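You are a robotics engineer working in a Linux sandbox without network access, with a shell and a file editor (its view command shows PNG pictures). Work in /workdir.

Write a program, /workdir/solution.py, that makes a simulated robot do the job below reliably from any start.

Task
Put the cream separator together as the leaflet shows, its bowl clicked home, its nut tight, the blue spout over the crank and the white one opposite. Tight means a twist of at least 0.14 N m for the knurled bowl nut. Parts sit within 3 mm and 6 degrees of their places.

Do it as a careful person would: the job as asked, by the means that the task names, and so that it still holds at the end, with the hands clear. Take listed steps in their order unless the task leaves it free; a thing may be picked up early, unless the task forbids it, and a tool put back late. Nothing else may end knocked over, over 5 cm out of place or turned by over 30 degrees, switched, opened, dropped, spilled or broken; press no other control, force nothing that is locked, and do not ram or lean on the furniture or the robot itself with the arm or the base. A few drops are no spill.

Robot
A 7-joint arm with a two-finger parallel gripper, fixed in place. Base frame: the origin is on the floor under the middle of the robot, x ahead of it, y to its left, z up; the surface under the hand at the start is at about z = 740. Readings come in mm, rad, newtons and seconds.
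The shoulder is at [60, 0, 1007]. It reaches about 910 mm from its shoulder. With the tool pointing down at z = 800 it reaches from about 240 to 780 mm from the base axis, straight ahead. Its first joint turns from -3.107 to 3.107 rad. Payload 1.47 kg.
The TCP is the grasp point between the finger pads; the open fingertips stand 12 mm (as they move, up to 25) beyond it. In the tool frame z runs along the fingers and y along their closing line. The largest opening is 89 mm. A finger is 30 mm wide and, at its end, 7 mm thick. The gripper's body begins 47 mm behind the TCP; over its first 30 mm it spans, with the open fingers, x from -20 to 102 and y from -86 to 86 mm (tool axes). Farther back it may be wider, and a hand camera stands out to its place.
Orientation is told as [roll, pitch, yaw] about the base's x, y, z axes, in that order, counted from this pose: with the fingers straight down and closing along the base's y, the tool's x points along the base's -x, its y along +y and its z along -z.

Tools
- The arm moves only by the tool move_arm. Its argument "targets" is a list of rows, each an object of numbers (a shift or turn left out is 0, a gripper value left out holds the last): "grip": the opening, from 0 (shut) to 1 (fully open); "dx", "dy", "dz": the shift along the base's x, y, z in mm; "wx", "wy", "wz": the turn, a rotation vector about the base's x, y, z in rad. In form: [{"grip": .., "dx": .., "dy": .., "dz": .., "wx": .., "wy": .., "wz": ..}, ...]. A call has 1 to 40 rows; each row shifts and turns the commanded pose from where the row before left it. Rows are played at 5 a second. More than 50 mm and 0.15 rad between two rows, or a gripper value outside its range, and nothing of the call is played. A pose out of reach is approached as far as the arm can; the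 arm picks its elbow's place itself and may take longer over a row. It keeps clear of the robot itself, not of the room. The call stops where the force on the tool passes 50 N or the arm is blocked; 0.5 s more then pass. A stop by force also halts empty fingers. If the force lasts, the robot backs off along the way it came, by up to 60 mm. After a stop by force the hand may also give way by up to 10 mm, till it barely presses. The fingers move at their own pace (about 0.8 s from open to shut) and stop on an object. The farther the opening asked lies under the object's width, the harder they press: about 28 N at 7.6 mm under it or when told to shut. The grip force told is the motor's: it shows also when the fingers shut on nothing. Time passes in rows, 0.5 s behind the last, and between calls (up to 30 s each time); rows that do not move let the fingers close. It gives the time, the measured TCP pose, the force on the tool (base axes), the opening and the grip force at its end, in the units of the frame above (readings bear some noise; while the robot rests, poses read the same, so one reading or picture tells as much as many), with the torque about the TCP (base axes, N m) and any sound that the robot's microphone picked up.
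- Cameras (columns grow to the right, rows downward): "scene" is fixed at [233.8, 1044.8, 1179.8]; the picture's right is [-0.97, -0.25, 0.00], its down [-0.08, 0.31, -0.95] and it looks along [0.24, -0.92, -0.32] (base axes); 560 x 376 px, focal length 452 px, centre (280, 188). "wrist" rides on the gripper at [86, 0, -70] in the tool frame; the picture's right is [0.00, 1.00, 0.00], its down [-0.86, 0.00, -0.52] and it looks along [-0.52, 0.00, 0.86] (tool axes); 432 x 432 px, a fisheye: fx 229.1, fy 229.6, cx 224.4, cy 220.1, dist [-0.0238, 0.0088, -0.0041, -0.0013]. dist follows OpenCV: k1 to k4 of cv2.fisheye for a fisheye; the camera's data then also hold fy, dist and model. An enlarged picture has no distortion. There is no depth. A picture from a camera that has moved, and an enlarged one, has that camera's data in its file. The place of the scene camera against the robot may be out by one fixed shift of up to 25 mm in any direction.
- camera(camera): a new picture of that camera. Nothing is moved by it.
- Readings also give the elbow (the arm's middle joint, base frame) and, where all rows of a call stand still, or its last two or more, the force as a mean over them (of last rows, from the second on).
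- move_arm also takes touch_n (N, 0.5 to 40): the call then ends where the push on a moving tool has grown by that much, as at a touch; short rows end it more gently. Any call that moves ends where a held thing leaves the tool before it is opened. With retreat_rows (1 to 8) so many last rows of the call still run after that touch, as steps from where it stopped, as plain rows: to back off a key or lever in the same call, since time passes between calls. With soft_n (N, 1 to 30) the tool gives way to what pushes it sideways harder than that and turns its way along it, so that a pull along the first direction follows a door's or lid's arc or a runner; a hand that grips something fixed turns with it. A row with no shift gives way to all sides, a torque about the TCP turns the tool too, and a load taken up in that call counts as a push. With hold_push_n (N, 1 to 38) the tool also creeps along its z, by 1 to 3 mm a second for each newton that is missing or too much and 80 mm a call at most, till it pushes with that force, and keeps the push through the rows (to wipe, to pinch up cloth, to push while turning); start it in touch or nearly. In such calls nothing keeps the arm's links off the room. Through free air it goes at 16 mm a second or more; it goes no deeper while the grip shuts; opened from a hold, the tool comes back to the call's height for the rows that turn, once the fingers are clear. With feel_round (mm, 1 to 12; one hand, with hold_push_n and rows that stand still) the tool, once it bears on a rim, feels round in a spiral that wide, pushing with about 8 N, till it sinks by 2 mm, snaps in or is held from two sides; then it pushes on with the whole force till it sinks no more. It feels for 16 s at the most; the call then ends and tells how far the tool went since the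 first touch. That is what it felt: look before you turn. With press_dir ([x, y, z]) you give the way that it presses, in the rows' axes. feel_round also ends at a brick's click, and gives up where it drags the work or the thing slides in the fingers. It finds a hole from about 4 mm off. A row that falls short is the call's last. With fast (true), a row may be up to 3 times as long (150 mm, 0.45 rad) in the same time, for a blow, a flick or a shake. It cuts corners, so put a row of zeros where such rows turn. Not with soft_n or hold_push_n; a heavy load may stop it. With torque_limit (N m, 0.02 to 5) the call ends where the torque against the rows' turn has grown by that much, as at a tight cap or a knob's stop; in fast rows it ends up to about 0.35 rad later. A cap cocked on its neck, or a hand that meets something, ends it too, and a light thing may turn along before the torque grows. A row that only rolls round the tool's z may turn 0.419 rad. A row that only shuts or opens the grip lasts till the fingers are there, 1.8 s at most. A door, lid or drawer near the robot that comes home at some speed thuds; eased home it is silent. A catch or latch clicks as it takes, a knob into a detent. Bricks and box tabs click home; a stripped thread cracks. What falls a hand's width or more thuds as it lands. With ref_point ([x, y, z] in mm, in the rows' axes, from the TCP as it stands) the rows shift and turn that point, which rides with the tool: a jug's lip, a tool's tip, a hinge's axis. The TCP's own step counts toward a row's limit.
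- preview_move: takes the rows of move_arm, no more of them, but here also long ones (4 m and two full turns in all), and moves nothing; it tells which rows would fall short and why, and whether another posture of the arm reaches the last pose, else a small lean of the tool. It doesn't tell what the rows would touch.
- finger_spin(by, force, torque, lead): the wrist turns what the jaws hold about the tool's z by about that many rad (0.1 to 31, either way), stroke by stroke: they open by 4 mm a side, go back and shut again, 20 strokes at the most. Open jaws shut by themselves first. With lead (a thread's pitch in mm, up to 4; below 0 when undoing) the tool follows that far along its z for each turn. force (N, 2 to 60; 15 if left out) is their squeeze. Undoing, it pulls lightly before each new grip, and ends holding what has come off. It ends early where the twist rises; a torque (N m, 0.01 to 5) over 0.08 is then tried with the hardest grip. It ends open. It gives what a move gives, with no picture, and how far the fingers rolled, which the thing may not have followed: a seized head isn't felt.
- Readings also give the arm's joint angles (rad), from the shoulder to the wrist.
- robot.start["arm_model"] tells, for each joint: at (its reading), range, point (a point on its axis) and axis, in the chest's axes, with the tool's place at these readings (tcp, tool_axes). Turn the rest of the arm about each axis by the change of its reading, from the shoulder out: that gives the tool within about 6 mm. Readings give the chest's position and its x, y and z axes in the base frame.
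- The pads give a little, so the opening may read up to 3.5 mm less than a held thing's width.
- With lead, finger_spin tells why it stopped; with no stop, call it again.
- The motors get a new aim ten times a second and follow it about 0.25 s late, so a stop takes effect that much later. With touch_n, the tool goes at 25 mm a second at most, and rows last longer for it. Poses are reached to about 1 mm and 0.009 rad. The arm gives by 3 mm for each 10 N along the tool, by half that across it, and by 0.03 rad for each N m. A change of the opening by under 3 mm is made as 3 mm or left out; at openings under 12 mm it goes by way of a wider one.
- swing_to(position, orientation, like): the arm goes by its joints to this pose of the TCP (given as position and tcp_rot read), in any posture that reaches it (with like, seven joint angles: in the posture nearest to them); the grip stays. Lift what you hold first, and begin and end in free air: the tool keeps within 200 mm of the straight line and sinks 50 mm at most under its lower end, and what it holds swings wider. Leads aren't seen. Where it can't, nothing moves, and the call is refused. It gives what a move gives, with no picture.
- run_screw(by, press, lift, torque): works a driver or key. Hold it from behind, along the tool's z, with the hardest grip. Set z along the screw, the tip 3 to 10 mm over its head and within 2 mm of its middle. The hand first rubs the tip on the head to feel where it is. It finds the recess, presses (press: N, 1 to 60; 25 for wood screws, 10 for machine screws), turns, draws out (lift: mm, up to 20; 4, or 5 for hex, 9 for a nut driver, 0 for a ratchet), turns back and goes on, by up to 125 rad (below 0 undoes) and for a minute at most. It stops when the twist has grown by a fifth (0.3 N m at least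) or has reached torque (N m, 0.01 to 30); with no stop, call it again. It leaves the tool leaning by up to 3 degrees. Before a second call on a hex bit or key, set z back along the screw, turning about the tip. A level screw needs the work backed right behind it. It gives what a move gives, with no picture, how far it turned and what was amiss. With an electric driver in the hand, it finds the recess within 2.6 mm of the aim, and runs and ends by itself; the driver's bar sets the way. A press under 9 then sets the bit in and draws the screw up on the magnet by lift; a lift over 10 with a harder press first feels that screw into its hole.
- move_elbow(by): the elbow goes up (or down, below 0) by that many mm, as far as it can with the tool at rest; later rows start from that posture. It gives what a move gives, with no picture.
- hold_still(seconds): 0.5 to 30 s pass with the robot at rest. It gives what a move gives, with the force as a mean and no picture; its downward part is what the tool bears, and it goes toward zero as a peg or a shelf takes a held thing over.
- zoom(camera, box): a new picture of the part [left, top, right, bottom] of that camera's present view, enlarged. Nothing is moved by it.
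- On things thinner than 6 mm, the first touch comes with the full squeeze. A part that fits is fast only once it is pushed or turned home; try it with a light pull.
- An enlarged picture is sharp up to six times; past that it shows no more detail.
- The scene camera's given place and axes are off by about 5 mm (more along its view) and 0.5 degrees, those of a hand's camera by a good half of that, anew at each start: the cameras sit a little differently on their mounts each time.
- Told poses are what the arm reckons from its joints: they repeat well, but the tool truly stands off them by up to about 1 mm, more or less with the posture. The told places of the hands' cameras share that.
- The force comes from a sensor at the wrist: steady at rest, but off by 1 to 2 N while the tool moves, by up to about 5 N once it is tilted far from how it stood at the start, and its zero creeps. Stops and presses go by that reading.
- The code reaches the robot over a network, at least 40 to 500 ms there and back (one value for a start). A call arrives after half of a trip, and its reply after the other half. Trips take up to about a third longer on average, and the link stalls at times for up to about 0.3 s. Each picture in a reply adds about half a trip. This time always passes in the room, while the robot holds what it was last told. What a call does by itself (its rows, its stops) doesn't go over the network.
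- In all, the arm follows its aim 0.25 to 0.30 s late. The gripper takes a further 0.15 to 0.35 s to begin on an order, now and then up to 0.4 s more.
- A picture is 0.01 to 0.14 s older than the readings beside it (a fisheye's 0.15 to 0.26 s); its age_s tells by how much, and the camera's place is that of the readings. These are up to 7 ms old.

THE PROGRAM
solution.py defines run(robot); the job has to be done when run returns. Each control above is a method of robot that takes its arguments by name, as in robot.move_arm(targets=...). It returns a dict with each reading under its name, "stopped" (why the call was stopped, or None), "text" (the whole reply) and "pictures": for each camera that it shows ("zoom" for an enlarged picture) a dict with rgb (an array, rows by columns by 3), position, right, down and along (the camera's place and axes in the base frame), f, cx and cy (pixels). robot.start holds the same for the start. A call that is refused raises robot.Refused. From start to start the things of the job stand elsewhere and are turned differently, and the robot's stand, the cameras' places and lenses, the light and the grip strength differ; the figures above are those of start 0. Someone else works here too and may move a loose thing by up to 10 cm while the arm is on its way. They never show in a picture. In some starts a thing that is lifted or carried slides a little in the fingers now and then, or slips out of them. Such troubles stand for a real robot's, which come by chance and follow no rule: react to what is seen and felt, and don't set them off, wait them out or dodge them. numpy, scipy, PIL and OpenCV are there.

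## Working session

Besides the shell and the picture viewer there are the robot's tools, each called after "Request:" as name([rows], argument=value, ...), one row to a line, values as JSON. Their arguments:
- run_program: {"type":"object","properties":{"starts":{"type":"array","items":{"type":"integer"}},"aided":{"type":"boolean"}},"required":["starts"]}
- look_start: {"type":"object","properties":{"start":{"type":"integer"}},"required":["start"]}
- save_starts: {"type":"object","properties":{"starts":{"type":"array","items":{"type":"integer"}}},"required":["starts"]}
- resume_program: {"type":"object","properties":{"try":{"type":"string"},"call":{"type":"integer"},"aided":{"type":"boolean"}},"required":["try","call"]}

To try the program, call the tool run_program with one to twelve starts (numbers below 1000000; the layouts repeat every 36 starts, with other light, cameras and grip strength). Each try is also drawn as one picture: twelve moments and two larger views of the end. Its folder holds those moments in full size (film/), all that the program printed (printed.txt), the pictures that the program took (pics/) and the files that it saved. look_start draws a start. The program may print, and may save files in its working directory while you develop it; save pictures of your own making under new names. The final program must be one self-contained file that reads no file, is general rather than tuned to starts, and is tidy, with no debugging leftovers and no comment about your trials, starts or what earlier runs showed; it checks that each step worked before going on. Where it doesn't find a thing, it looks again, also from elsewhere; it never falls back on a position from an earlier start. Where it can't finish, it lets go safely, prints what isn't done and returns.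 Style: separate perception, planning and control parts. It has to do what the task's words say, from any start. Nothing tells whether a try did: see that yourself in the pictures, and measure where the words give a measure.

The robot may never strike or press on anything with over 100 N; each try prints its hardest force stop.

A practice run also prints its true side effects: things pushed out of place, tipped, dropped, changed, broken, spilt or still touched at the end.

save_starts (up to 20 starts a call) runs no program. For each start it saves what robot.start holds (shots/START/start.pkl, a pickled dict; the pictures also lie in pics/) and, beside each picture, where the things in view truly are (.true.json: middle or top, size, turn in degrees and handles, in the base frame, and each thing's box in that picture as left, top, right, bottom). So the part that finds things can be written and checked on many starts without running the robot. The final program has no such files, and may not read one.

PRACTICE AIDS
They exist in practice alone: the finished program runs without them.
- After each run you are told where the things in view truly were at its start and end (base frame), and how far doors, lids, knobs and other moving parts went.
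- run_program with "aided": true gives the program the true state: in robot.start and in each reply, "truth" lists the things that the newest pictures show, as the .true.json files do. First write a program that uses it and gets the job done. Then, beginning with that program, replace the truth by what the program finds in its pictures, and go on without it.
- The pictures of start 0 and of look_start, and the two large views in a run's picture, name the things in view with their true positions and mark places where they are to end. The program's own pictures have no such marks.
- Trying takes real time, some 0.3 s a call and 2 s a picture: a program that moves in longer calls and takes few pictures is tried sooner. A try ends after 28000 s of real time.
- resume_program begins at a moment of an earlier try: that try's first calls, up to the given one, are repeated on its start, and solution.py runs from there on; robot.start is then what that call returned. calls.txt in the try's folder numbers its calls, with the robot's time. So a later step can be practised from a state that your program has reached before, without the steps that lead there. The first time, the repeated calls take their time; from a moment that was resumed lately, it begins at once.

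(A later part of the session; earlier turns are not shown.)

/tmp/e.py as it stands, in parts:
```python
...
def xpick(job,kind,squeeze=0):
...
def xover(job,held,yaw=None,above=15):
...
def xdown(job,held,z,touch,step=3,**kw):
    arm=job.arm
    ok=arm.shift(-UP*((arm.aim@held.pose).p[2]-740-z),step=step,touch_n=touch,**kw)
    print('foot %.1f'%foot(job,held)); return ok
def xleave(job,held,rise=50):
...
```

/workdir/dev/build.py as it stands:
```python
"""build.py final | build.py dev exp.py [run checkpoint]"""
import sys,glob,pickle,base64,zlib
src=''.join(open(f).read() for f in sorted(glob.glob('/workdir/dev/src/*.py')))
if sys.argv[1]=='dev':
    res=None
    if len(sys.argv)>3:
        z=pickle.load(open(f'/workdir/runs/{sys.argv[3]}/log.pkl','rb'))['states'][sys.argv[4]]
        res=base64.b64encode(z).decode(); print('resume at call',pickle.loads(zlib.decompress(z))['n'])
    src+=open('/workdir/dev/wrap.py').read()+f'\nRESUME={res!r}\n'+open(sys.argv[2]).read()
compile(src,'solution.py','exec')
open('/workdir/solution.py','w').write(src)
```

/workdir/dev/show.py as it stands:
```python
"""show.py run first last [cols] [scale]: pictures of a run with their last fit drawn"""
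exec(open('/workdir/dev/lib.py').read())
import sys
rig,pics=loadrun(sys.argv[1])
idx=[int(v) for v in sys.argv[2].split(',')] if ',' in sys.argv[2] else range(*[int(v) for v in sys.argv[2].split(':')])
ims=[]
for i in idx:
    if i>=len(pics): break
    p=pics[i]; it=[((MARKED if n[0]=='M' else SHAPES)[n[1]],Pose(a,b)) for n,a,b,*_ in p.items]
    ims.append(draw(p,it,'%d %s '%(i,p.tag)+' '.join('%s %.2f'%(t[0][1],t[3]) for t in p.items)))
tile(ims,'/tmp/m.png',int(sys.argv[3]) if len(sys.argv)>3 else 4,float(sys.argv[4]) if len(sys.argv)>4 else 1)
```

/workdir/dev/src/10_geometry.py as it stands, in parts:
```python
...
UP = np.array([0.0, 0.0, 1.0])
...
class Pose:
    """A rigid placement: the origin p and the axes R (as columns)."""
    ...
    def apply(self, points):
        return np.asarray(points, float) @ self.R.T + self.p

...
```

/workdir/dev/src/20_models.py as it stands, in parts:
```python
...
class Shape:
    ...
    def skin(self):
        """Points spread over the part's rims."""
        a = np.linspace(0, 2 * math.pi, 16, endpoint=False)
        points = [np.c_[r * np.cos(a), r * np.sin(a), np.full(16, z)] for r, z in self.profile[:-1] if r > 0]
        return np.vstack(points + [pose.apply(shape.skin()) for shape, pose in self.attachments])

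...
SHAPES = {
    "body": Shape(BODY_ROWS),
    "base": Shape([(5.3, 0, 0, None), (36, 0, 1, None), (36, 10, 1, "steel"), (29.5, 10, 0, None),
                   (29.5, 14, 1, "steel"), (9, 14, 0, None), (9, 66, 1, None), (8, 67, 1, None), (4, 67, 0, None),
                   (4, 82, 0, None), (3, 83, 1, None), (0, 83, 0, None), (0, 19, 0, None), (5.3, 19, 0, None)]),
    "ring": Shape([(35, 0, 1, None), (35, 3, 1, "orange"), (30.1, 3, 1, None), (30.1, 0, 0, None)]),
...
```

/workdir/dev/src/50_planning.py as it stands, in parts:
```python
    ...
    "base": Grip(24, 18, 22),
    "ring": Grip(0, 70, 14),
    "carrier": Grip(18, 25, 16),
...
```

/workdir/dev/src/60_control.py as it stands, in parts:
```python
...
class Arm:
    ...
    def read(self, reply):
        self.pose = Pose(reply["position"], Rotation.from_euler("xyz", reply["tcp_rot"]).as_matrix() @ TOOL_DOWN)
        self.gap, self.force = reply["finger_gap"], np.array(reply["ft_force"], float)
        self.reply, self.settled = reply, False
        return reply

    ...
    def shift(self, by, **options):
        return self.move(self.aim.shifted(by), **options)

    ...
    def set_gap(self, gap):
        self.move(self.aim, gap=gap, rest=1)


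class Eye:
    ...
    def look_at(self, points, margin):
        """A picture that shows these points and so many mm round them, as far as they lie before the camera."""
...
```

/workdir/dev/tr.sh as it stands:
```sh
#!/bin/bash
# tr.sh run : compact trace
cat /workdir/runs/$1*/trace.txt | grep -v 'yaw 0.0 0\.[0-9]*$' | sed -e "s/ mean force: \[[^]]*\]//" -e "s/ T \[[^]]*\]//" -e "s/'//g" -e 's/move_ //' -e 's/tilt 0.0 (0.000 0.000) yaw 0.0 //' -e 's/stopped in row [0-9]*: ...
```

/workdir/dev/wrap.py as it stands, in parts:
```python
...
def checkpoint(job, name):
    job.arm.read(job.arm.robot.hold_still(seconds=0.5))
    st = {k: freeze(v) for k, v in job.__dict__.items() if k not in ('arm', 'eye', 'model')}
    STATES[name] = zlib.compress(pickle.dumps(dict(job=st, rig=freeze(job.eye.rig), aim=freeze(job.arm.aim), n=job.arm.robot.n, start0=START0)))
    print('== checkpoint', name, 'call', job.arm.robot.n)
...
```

Request:
resume_program(try="012_start0", call=50)

```text
start 0: the program ran to its end; ended at 138 s after 21 calls; force stops 0; side effects: none; picture: runs/014_start0/film.png
truly, at the start (base frame, mm): bowl ring middle [382.0, 241.0, 753.0], turned -85.0 degrees; disc carrier middle [695.0, 445.0, 762.0], turned 166.0 degrees; separator disc middle [489.0, 449.0, 771.0], turned -92.0 degrees; separator disc middle [487.0, 379.0, 771.0], turned -92.0 degrees; separator disc middle [484.0, 309.0, 771.0], turned -92.0 degrees; separator disc middle [481.0, 239.0, 771.0], turned -92.0 degrees; separator disc middle [573.0, 446.0, 771.0], turned -92.0 degrees; separator disc middle [570.0, 376.0, 771.0], turned -92.0 degrees; separator disc middle [568.0, 306.0, 771.0], turned -92.0 degrees; top disc middle [565.0, 236.0, 777.0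], turned -92.0 degrees; bowl hood middle [363.0, 513.0, 768.0], turned -34.0 degrees; skim milk spout middle [480.0, -233.0, 764.0], turned 102.0 degrees; cream spout middle [425.0, -469.0, 756.0], turned 175.0 degrees; float chamber middle [663.0, -139.0, 763.0], turned -8.0 degrees; milk float middle [378.0, 12.0, 750.0], turned 79.0 degrees; milk tank middle [714.0, -445.0, 784.0], turned 153.0 degrees
truly, at the end (base frame, mm): bowl ring middle [382.0, 241.0, 753.0], turned -85.0 degrees; disc carrier middle [695.0, 445.0, 762.0], turned 166.0 degrees; separator disc middle [489.0, 449.0, 771.0], turned -92.0 degrees; separator disc middle [487.0, 379.0, 771.0], turned -92.0 degrees; separator disc middle [484.0, 309.0, 771.0], turned -92.0 degrees; separator disc middle [481.0, 239.0, 771.0], turned -92.0 degrees; separator disc middle [573.0, 446.0, 771.0], turned -92.0 degrees; separator disc middle [570.0, 376.0, 771.0], turned -92.0 degrees; separator disc middle [568.0, 306.0, 771.0], turned -92.0 degrees; top disc middle [565.0, 236.0, 777.0], turned -92.0 degrees; bowl hood middle [363.0, 513.0, 768.0], turned -34.0 degrees; skim milk spout middle [480.0, -233.0, 764.0], turned 102.0 degrees; cream spout middle [425.0, -469.0, 756.0], turned 175.0 degrees; float chamber middle [663.0, -139.0, 763.0], turned -8.0 degrees; milk float middle [378.0, 12.0, 750.0], turned 79.0 degrees; milk tank middle [714.0, -445.0, 784.0], turned 153.0 degrees
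! seated base [  0.23   0.33 122.99] tilt 0.1 (0.000 -0.001) yaw 29.2 0.67 0.88
Traceback (most recent call last):
  File "solution.py", line 1145, in run
    experiment(job)
    ~~~~~~~~~~^^^^^
  File "solution.py", line 1232, in experiment
    held=xpick(job,'ring',67); held=xo
```

```bash
cd /workdir; dev/tr.sh 014 | grep -v 'picture\|swing\|hold_'; python3 dev/show.py 014 0:30 5 0.75
```

```text
 #51 {touch_n: 4, d: [0.0, 0.0, -38.8]} t102 [530.1, 0.6, 913.8] F [0.0, 0.0, -1.9] gap 17.7 27.7 TOUCH
foot 125.2
 #52 {touch_n: 33, d: [-3.0, -0.0, -28.0]} t106 [531.5, 0.6, 907.9] F [2.1, 0.6, -0.9] gap 17.7 28.3 heard: snap | TOUCH
foot 119.3
 #53 {touch_n: 6, d: [0.0, 0.0, 8.0]} t107 [531.5, 0.6, 908.0] F [3.3, 0.5, -3.0] gap 17.7 27.5 TOUCH
foot 119.4
 #54 {d: [0.0, 0.0, 0.0], g: 33.4} t109 [529.5, 0.7, 908.2] F [0.0, 0.2, -0.1] gap 34.0 0.0
 #55 {d: [0.0, 0.0, 109.0]} t111 [529.4, 0.6, 1016.8] F [0.1, 0.3, -0.5] gap 34.0 0.0 
! seated base [  0.23   0.33 122.99] tilt 0.1 (0.000 -0.001) yaw 29.2 0.67 0.88
== checkpoint base call 57
-- ring choice [0.15 0.   0.  ] room 34.6
 #58 {d: [0.0, 0.0, 0.0], g: 84.0} t116 [529.6, 0.5, 1016.7] F [0.0, 0.1, -0.2] gap 84.0 0.2
 #60 {d: [0.0, 0.0, -171.5]} t121 [381.3, 242.0, 829.2] F [0.0, 0.2, 0.0] gap 84.0 0.0 
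seen [381.71 241.31 752.  ] free [381.85 241.34 752.28] was [381. 242. 752.] 0.92 0.95
 #62 {d: [0.7, -0.7, -43.0]} t123 [382.6, 242.1, 785.3] F [0.0, 0.0, -0.1] gap 84.0 0.1 
 #63 {touch_n: 4, d: [0.0, 0.0, -15.0]} t125 [381.9, 241.7, 770.3] F [-0.2, 0.2, -0.1] gap 84.0 0.1 
seen [381.8  241.08 752.  ] free [382.02 241.12 752.3 ] was [381.71 241.31 752.  ] 0.87 0.93
 #65 {d: [0.0, 0.0, 0.0], g: 67.0} t128 [381.9, 241.7, 770.4] F [0.1, 0.1, -0.2] gap 69.9 6.3
 #66 {d: [0.0, 0.0, 20.0]} t129 [382.4, 241.6, 789.9] F [0.0, 0.0, -0.1] gap 67.2 0.0 the held thing left the tool; the commanded pose is now the measured one
 #67 {d: [0.0, 0.0, 50.0]} t131 [382.0, 241.3, 840.2] F [-0.2, 0.0, -0.2] gap 67.2 0.1 
 #68 {d: [0.0, 0.0, 165.3]} t133 [381.9, 241.7, 1005.8] F [0.2, -0.1, -0.4] gap 67.2 0.1 
 #70 {d: [0.0, 0.0, -25.9]} t136 [530.4, 1.8, 979.6] F [-0.2, 0.1, -0.1] gap 67.2 0.1 
in hand [-0.15  0.56 18.4 ] -> [-0.34  0.66 17.12] turn [ 0.78 -2.16 -0.  ] share 0.24 world [529.99   1.15 962.02] tilt 2.1 (0.034 -0.014) yaw -8.0 tool-told [-0.11  0.03 -0.46]
Traceback (most recent call last):
  File "solution.py", line 1145, in run
    experiment(job)
    ~~~~~~~~~~^^^^^
  File "solution.py", line 1232, in experiment
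    held=xpick(job,ring,67); held=xover(job,held)
                                    ~~~~~^^^^^^^^^^
  File "solution.py", line 1202, in xover
    held,pose=xinhand(job,held)
              ~~~~~~~^^^^^^^^^^
  File "solution.py", line 1191, in xinhand
    assert share>0.4
           ^^^^^^^^^
AssertionError
```

View /tmp/m.png

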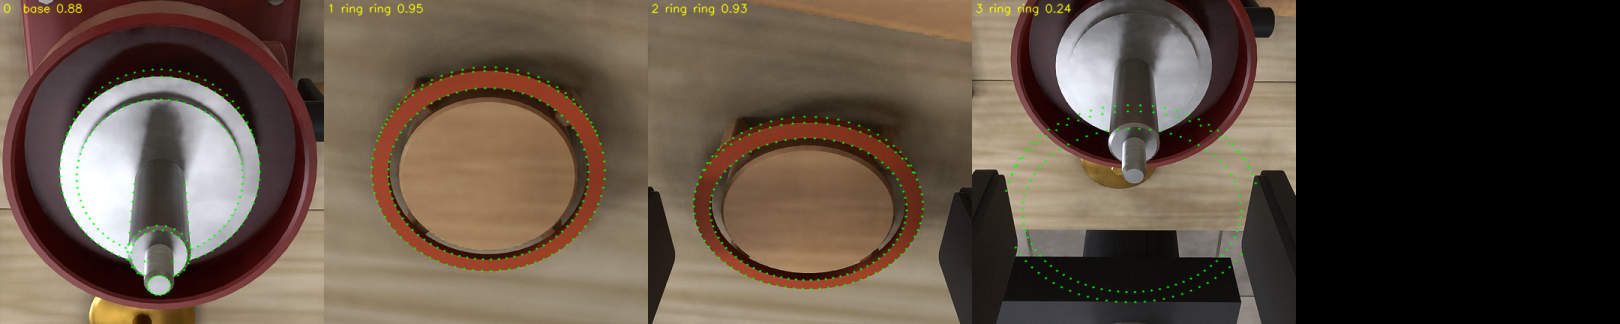

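```bash
cd /workdir; sed -i 's/"ring": Grip(0, 70, 14)/"ring": Grip(-3, 70, 14)/' dev/src/50_planning.py; cat dev/exp1.py > /tmp/e.py; cat >> /tmp/e.py <<'E'
def experiment(job):
    arm=job.arm
    held=xpick(job,'ring',63); held=xover(job,held)
    checkpoint(job,'ring over')
    xdown(job,held,130,3); xleave(job,held,90)
    checkpoint(job,'ring')
    held=xpick(job,'carrier'); held=xover(job,held)
    xdown(job,held,130,4); xleave(job,held,70)
    checkpoint(job,'carrier')
    for k in range(2):
        held=xpick(job,'disc'); held=xover(job,held)
        xdown(job,held,130,4); xleave(job,held,90)
        checkpoint(job,'disc%d'%k)
E
python3 dev/build.py dev /tmp/e.py 014_start0 base; head -3 runs/014_start0/calls.txt; wc -l runs/014_start0/calls.txt
```

```text
resume at call 57
1 3.8 s swing_to
2 4.5 s zoom
3 6.6 s swing_to
71 runs/014_start0/calls.txt
```

Request:
resume_program(try="014_start0", call=57)

```text
start 0: the program ran to its end; ended at 138 s after 14 calls; force stops 0; side effects: none; picture: runs/015_start0/film.png
truly, at the start (base frame, mm): bowl ring middle [382.0, 241.0, 753.0], turned -85.0 degrees; disc carrier middle [695.0, 445.0, 762.0], turned 166.0 degrees; separator disc middle [489.0, 449.0, 771.0], turned -92.0 degrees; separator disc middle [487.0, 379.0, 771.0], turned -92.0 degrees; separator disc middle [484.0, 309.0, 771.0], turned -92.0 degrees; separator disc middle [481.0, 239.0, 771.0], turned -92.0 degrees; separator disc middle [573.0, 446.0, 771.0], turned -92.0 degrees; separator disc middle [570.0, 376.0, 771.0], turned -92.0 degrees; separator disc middle [568.0, 306.0, 771.0], turned -92.0 degrees; top disc middle [565.0, 236.0, 777.0], turned -92.0 degrees; bowl hood middle [363.0, 513.0,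 768.0], turned -34.0 degrees; skim milk spout middle [480.0, -233.0, 764.0], turned 102.0 degrees; cream spout middle [425.0, -469.0, 756.0], turned 175.0 degrees; float chamber middle [663.0, -139.0, 763.0], turned -8.0 degrees; milk float middle [378.0, 12.0, 750.0], turned 79.0 degrees; milk tank middle [714.0, -445.0, 784.0], turned 153.0 degrees
truly, at the end (base frame, mm): bowl ring middle [382.0, 240.0, 753.0], turned -85.0 degrees; disc carrier middle [695.0, 445.0, 762.0], turned 166.0 degrees; separator disc middle [489.0, 449.0, 771.0], turned -92.0 degrees; separator disc middle [487.0, 379.0, 771.0], turned -92.0 degrees; separator disc middle [484.0, 309.0, 771.0], turned -92.0 degrees; separator disc middle [481.0, 239.0, 771.0], turned -92.0 degrees; separator disc middle [573.0, 446.0, 771.0], turned -92.0 degrees; separator disc middle [570.0, 376.0, 771.0], turned -92.0 degrees; separator disc middle [568.0, 306.0, 771.0], turned -92.0 degrees; top disc middle [565.0, 236.0, 777.0], turned -92.0 degrees; bowl hood middle [363.0, 513.0, 768.0], turned -34.0 degrees; skim milk spout middle [480.0, -233.0, 764.0], turned 102.0 degrees; cream spout middle [425.0, -469.0, 756.0], turned 175.0 degrees; float chamber middle [663.0, -139.0, 763.0], turned -8.0 degrees; milk float middle [378.0, 12.0, 750.0], turned 79.0 degrees; milk tank middle [714.0, -445.0, 784.0], turned 153.0 degrees
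Traceback (most recent call last):
  File "solution.py", line 1145, in run
    experiment(job)
    ~~~~~~~~~~^^^^^
  File "solution.py", line 1226, in experiment
    held=xpick(job,'ring',63); held=xo
```

```bash
cd /workdir; dev/tr.sh 015 | grep -v 'picture\|swing\|hold_' | grep -v '^ #[0-9]* {d: [^g]*} .* $'; python3 dev/show.py 015 0:30 5 0.75
```

```text
-- ring choice [0.15 0.   0.  ] room 34.3
 #58 {d: [0.0, 0.0, 0.0], g: 84.0} t116 [529.6, 0.6, 1016.8] F [-0.1, 0.0, -0.3] gap 84.0 0.0
seen [381.72 241.14 752.  ] free [381.78 241.15 752.12] was [381. 242. 752.] 0.94 0.96
 #63 {touch_n: 4, d: [0.0, 0.0, -18.0]} t124 [381.8, 241.1, 767.7] F [0.2, 0.0, -0.1] gap 84.0 0.1 
seen [381.47 241.07 752.  ] free [381.73 241.12 752.35] was [381.72 241.14 752.  ] 0.87 0.91
 #65 {d: [0.0, 0.0, 0.0], g: 63.0} t127 [381.8, 241.2, 768.1] F [0.0, 0.0, -0.1] gap 69.7 21.8
 #66 {d: [0.0, 0.0, 20.0]} t128 [381.2, 240.8, 784.3] F [-0.1, -0.1, -0.4] gap 62.1 0.1 the held thing left the tool; the commanded pose is now the measured one
in hand [-0.38  0.08 16.1 ] -> [-1.48  0.57 17.12] turn [ 1.47 -1.73 -0.01] share 0.25 world [529.23   0.32 959.94] tilt 2.2 (0.033 -0.022) yaw -8.1 tool-told [ 0.31 -0.24 -0.44]
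Traceback (most recent call last):
  File "solution.py", line 1145, in run
    experiment(job)
    ~~~~~~~~~~^^^^^
  File "solution.py", line 1226, in experiment
    held=xpick(job,ring,63); held=xover(job,held)
                                    ~~~~~^^^^^^^^^^
  File "solution.py", line 1202, in xover
    held,pose=xinhand(job,held)
              ~~~~~~~^^^^^^^^^^
  File "solution.py", line 1191, in xinhand
    assert share>0.4
           ^^^^^^^^^
AssertionError
```

View /tmp/m.png

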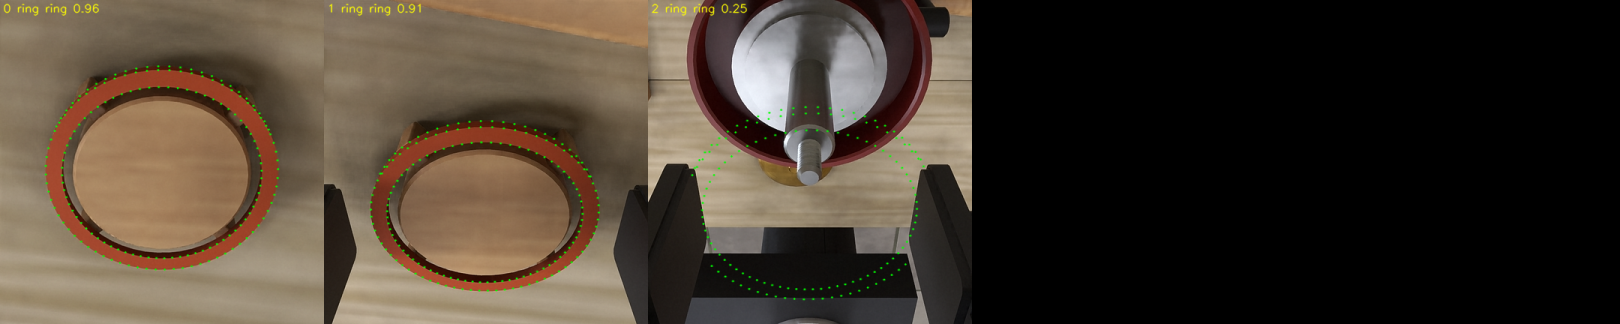

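```bash
cd /workdir; cat dev/exp1.py > /tmp/e.py; cat >> /tmp/e.py <<'E'
def experiment(job):
    arm=job.arm
    arm.aim=arm.pose
    pts=Pose([381.6,241.1,752]).apply(SHAPES['ring'].skin())
    job.eye.look_at(pts,15)
    arm.set_gap(63)
    job.eye.look_at(pts,15)
    for k in range(8):
        arm.shift(UP*2)
        job.eye.look_at(pts+UP*2*k,15)
E
python3 dev/build.py dev /tmp/e.py 014_start0 base
```

```text
resume at call 57
```

Request:
resume_program(try="015_start0", call=63)

```text
start 0: the program ran to its end; ended at 146 s after 19 calls; force stops 0; side effects: none; picture: runs/016_start0/film.png
truly, at the start (base frame, mm): bowl ring middle [382.0, 241.0, 753.0], turned -85.0 degrees; disc carrier middle [695.0, 445.0, 762.0], turned 166.0 degrees; separator disc middle [489.0, 449.0, 771.0], turned -92.0 degrees; separator disc middle [487.0, 379.0, 771.0], turned -92.0 degrees; separator disc middle [484.0, 309.0, 771.0], turned -92.0 degrees; separator disc middle [481.0, 239.0, 771.0], turned -92.0 degrees; separator disc middle [573.0, 446.0, 771.0], turned -92.0 degrees; separator disc middle [570.0, 376.0, 771.0], turned -92.0 degrees; separator disc middle [568.0, 306.0, 771.0], turned -92.0 degrees; top disc middle [565.0, 236.0, 777.0], turned -92.0 degrees; bowl hood middle [363.0, 513.0, 768.0], turned -34.0 degrees; skim milk spout middle [480.0, -233.0, 764.0], turned 102.0 degrees; cream spout middle [425.0, -469.0, 756.0], turned 175.0 degrees; float chamber middle [663.0, -139.0, 763.0], turned -8.0 degrees; milk float middle [378.0, 12.0, 750.0], turned 79.0 degrees; milk tank middle [714.0, -445.0, 784.0], turned 153.0 degrees
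truly, at the end (base frame, mm): bowl ring middle [382.0, 240.0, 753.0], turned -85.0 degrees; disc carrier middle [695.0, 445.0, 762.0], turned 166.0 degrees; separator disc middle [489.0, 449.0, 771.0], turned -92.0 degrees; separator disc middle [487.0, 379.0, 771.0], turned -92.0 degrees; separator disc middle [484.0, 309.0, 771.0], turned -92.0 degrees; separator disc middle [481.0, 239.0, 771.0], turned -92.0 degrees; separator disc middle [573.0, 446.0, 771.0], turned -92.0 degrees; separator disc middle [570.0, 376.0, 771.0], turned -92.0 degrees; separator disc middle [568.0, 306.0, 771.0], turned -92.0 degrees; top disc middle [565.0, 236.0, 777.0], turned -92.0 degrees; bowl hood middle [363.0, 513.0, 768.0], turned -34.0 degrees; cream spout middle [425.0, -469.0, 756.0], turned 175.0 degrees; float chamber middle [663.0, -139.0, 763.0], turned -8.0 degrees; milk float middle [378.0, 12.0, 750.0], turned 79.0 degrees; milk tank middle [714.0, -445.0, 784.0], turned 153.0 degrees; tap plug middle [562.0, 166.0, 804.0], turned -92.0 degrees
```

```bash
cd /workdir; dev/tr.sh 016 | grep -v 'picture\|swing\|hold_'; python3 dev/show.py 016 0:30 4 1
```

```text
 #59 {d: [0.0, 0.0, 0.0], g: 63.0} t127 [382.0, 241.4, 768.1] F [0.0, 0.0, 0.0] gap 69.9 22.3
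 #61 {d: [0.0, 0.0, 2.0]} t129 [381.9, 241.2, 769.2] F [0.0, 0.0, 0.0] gap 69.9 22.2 
 #63 {d: [0.0, 0.0, 2.0]} t131 [382.0, 241.0, 771.2] F [-0.1, -0.1, -0.2] gap 66.5 10.5 
 #65 {d: [0.0, 0.0, 2.0]} t134 [382.0, 241.8, 775.6] F [-0.3, -0.1, 0.5] gap 62.3 0.0 the held thing left the tool; the commanded pose is now the measured one
 #67 {d: [0.0, 0.0, 2.0]} t136 [382.1, 241.8, 777.7] F [-0.1, 0.0, -0.5] gap 62.3 0.0 
 #69 {d: [0.0, 0.0, 2.0]} t138 [382.2, 241.7, 779.9] F [0.1, -0.1, -0.2] gap 62.3 0.1 
 #71 {d: [0.0, 0.0, 2.0]} t141 [382.1, 241.7, 781.6] F [0.0, 0.1, -0.2] gap 62.3 0.1 
 #73 {d: [0.0, 0.0, 2.0]} t143 [382.2, 241.6, 783.7] F [-0.2, 0.1, -0.2] gap 62.3 0.1 
 #75 {d: [0.0, 0.0, 2.0]} t145 [381.9, 241.8, 785.8] F [-0.2, 0.2, -0.2] gap 62.3 0.0 
```

View /tmp/m.png

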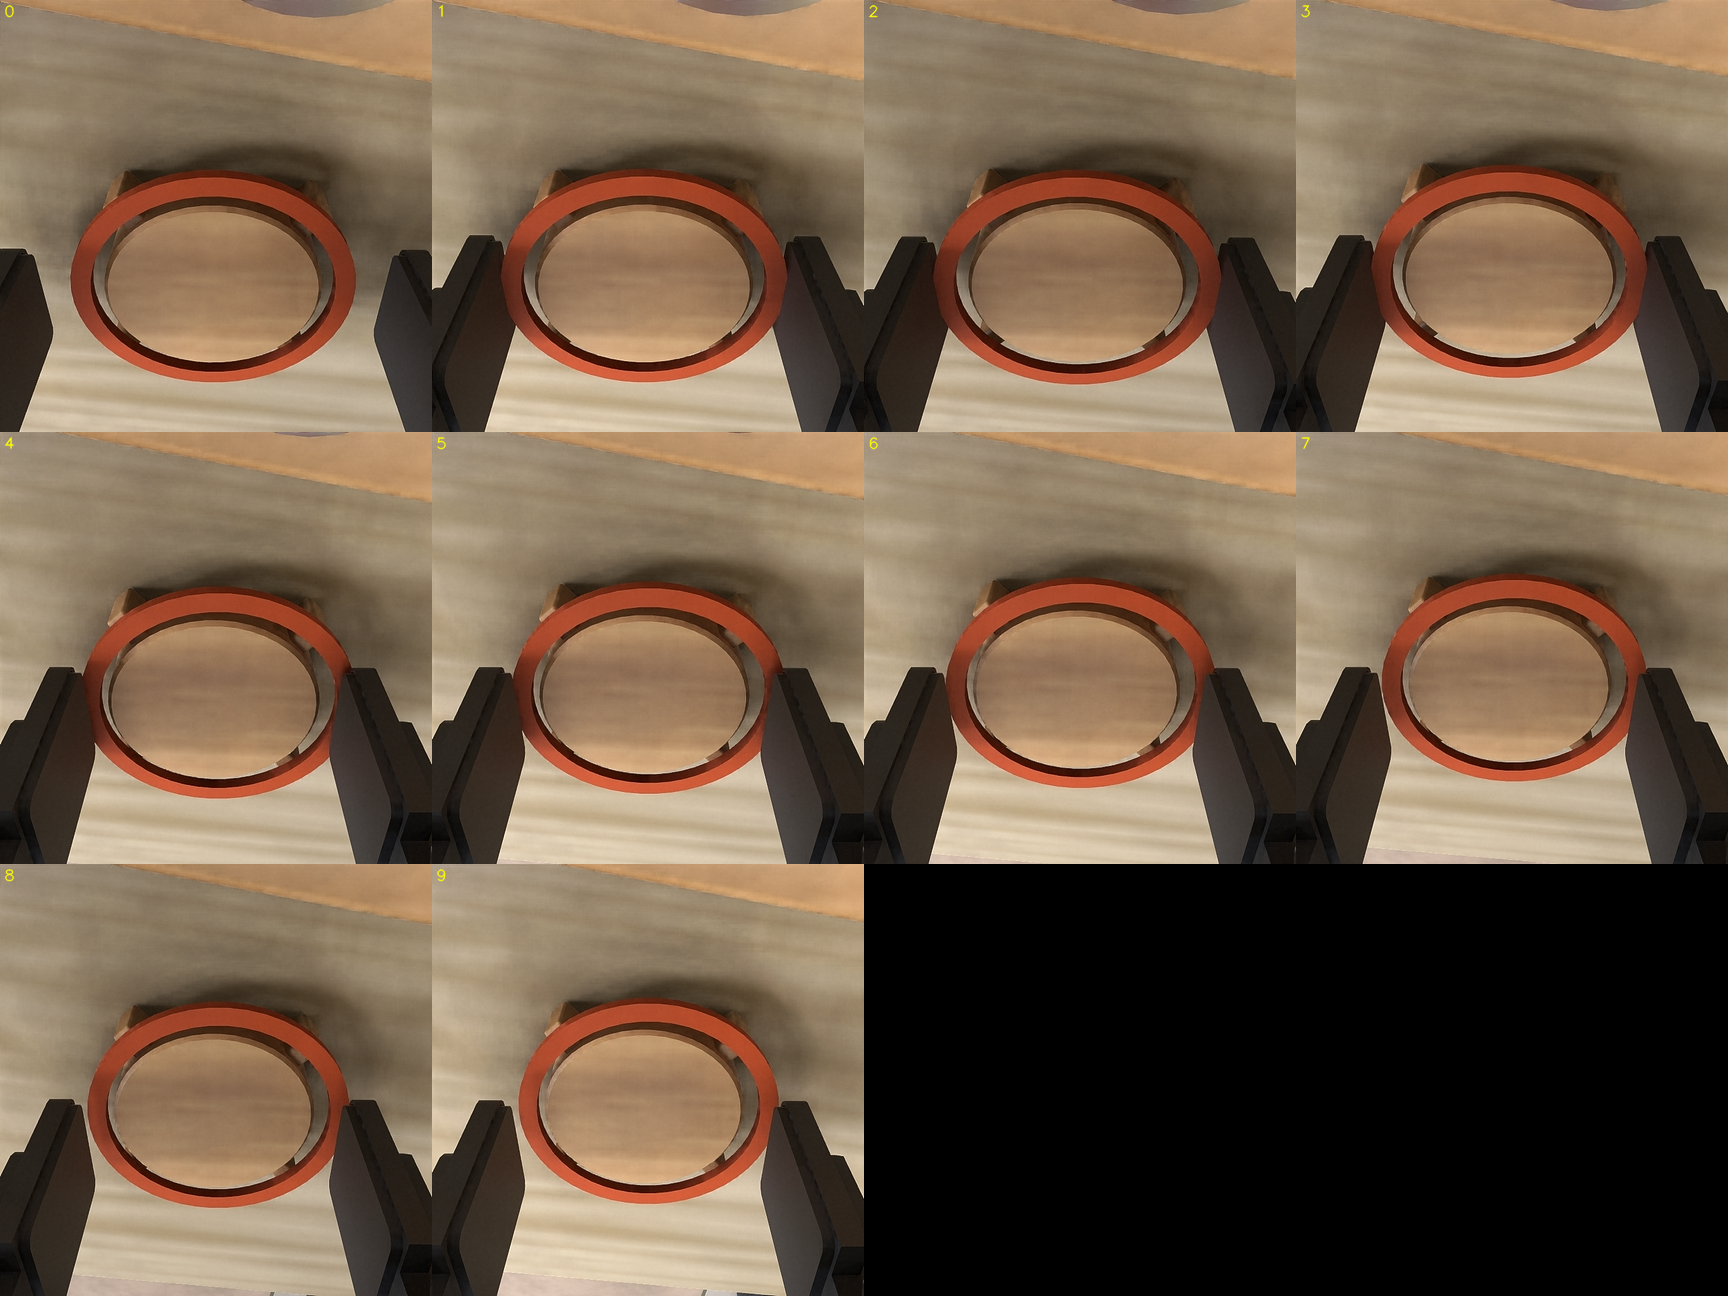

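```bash
cd /workdir; cat dev/exp1.py > /tmp/e.py; cat >> /tmp/e.py <<'E'
def experiment(job):
    arm=job.arm
    arm.aim=arm.pose
    pts=Pose([381.6,241.1,752]).apply(SHAPES['ring'].skin())
    arm.shift(-UP*5,touch_n=4)
    arm.set_gap(63)
    job.eye.look_at(pts,15)
    arm.read(arm.robot.hold_still(seconds=8))
    job.eye.look_at(pts,15)
    for k in range(6):
        arm.shift(UP*(2+k))
        job.eye.look_at(pts+UP*2*k,15)
E
python3 dev/build.py dev /tmp/e.py 014_start0 base
```

```text
resume at call 57
```

Request:
resume_program(try="015_start0", call=63)

```text
start 0: the program ran to its end; ended at 152 s after 17 calls; force stops 0; side effects: none; picture: runs/017_start0/film.png
truly, at the start (base frame, mm): bowl ring middle [382.0, 241.0, 753.0], turned -85.0 degrees; disc carrier middle [695.0, 445.0, 762.0], turned 166.0 degrees; separator disc middle [489.0, 449.0, 771.0], turned -92.0 degrees; separator disc middle [487.0, 379.0, 771.0], turned -92.0 degrees; separator disc middle [484.0, 309.0, 771.0], turned -92.0 degrees; separator disc middle [481.0, 239.0, 771.0], turned -92.0 degrees; separator disc middle [573.0, 446.0, 771.0], turned -92.0 degrees; separator disc middle [570.0, 376.0, 771.0], turned -92.0 degrees; separator disc middle [568.0, 306.0, 771.0], turned -92.0 degrees; top disc middle [565.0, 236.0, 777.0], turned -92.0 degrees; bowl hood middle [363.0, 513.0, 768.0], turned -34.0 degrees; skim milk spout middle [480.0, -233.0, 764.0], turned 102.0 degrees; cream spout middle [425.0, -469.0, 756.0], turned 175.0 degrees; float chamber middle [663.0, -139.0, 763.0], turned -8.0 degrees; milk float middle [378.0, 12.0, 750.0], turned 79.0 degrees; milk tank middle [714.0, -445.0, 784.0], turned 153.0 degrees
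truly, at the end (base frame, mm): bowl ring middle [382.0, 237.0, 755.0], turned -85.0 degrees; disc carrier middle [695.0, 445.0, 762.0], turned 166.0 degrees; separator disc middle [489.0, 449.0, 771.0], turned -92.0 degrees; separator disc middle [487.0, 379.0, 771.0], turned -92.0 degrees; separator disc middle [484.0, 309.0, 771.0], turned -92.0 degrees; separator disc middle [481.0, 239.0, 771.0], turned -92.0 degrees; separator disc middle [573.0, 446.0, 771.0], turned -92.0 degrees; separator disc middle [570.0, 376.0, 771.0], turned -92.0 degrees; separator disc middle [568.0, 306.0, 771.0], turned -92.0 degrees; top disc middle [565.0, 236.0, 777.0], turned -92.0 degrees; bowl hood middle [363.0, 513.0, 768.0], turned -34.0 degrees; cream spout middle [425.0, -469.0, 756.0], turned 175.0 degrees; float chamber middle [663.0, -139.0, 763.0], turned -8.0 degrees; milk float middle [378.0, 12.0, 750.0], turned 79.0 degrees; milk tank middle [714.0, -445.0, 784.0], turned 153.0 degrees; tap plug middle [562.0, 166.0, 804.0], turned -92.0 degrees
```

```bash
cd /workdir; dev/tr.sh 017 | grep -v 'picture\|swing'; python3 dev/show.py 017 0:30 4 1
```

```text
 #58 {touch_n: 4, d: [0.0, 0.0, -5.0]} t125 [381.8, 241.4, 762.4] F [0.0, 0.1, 0.0] gap 84.0 0.1 
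 #59 {d: [0.0, 0.0, 0.0], g: 63.0} t128 [381.8, 241.4, 762.6] F [-0.2, 0.1, 0.1] gap 69.7 17.1
 #61 hold_ {seconds: 8} t137 [381.8, 241.4, 762.6] F [0.0, 0.2, -0.1] gap 69.7 17.3
 #63 {d: [0.0, 0.0, 2.0]} t140 [381.8, 241.2, 764.5] F [-0.2, 0.0, -0.4] gap 69.2 18.7 
 #65 {d: [0.0, 0.0, 3.0]} t142 [382.1, 241.2, 768.0] F [-0.3, 0.0, -0.1] gap 65.1 5.9 
 #67 {d: [0.0, 0.0, 4.0]} t144 [381.6, 240.9, 771.9] F [0.1, 0.3, -0.3] gap 66.5 6.7 
 #69 {d: [0.0, 0.0, 5.0]} t147 [381.5, 241.1, 776.3] F [-0.1, 0.1, -0.1] gap 62.3 0.1 the held thing left the tool; the commanded pose is now the measured one
 #71 {d: [0.0, 0.0, 6.0]} t149 [381.6, 240.8, 782.6] F [0.0, 0.2, -0.2] gap 62.3 0.1 
 #73 {d: [0.0, 0.0, 7.0]} t151 [381.4, 240.9, 789.6] F [-0.1, 0.2, -0.1] gap 62.3 0.2 
```

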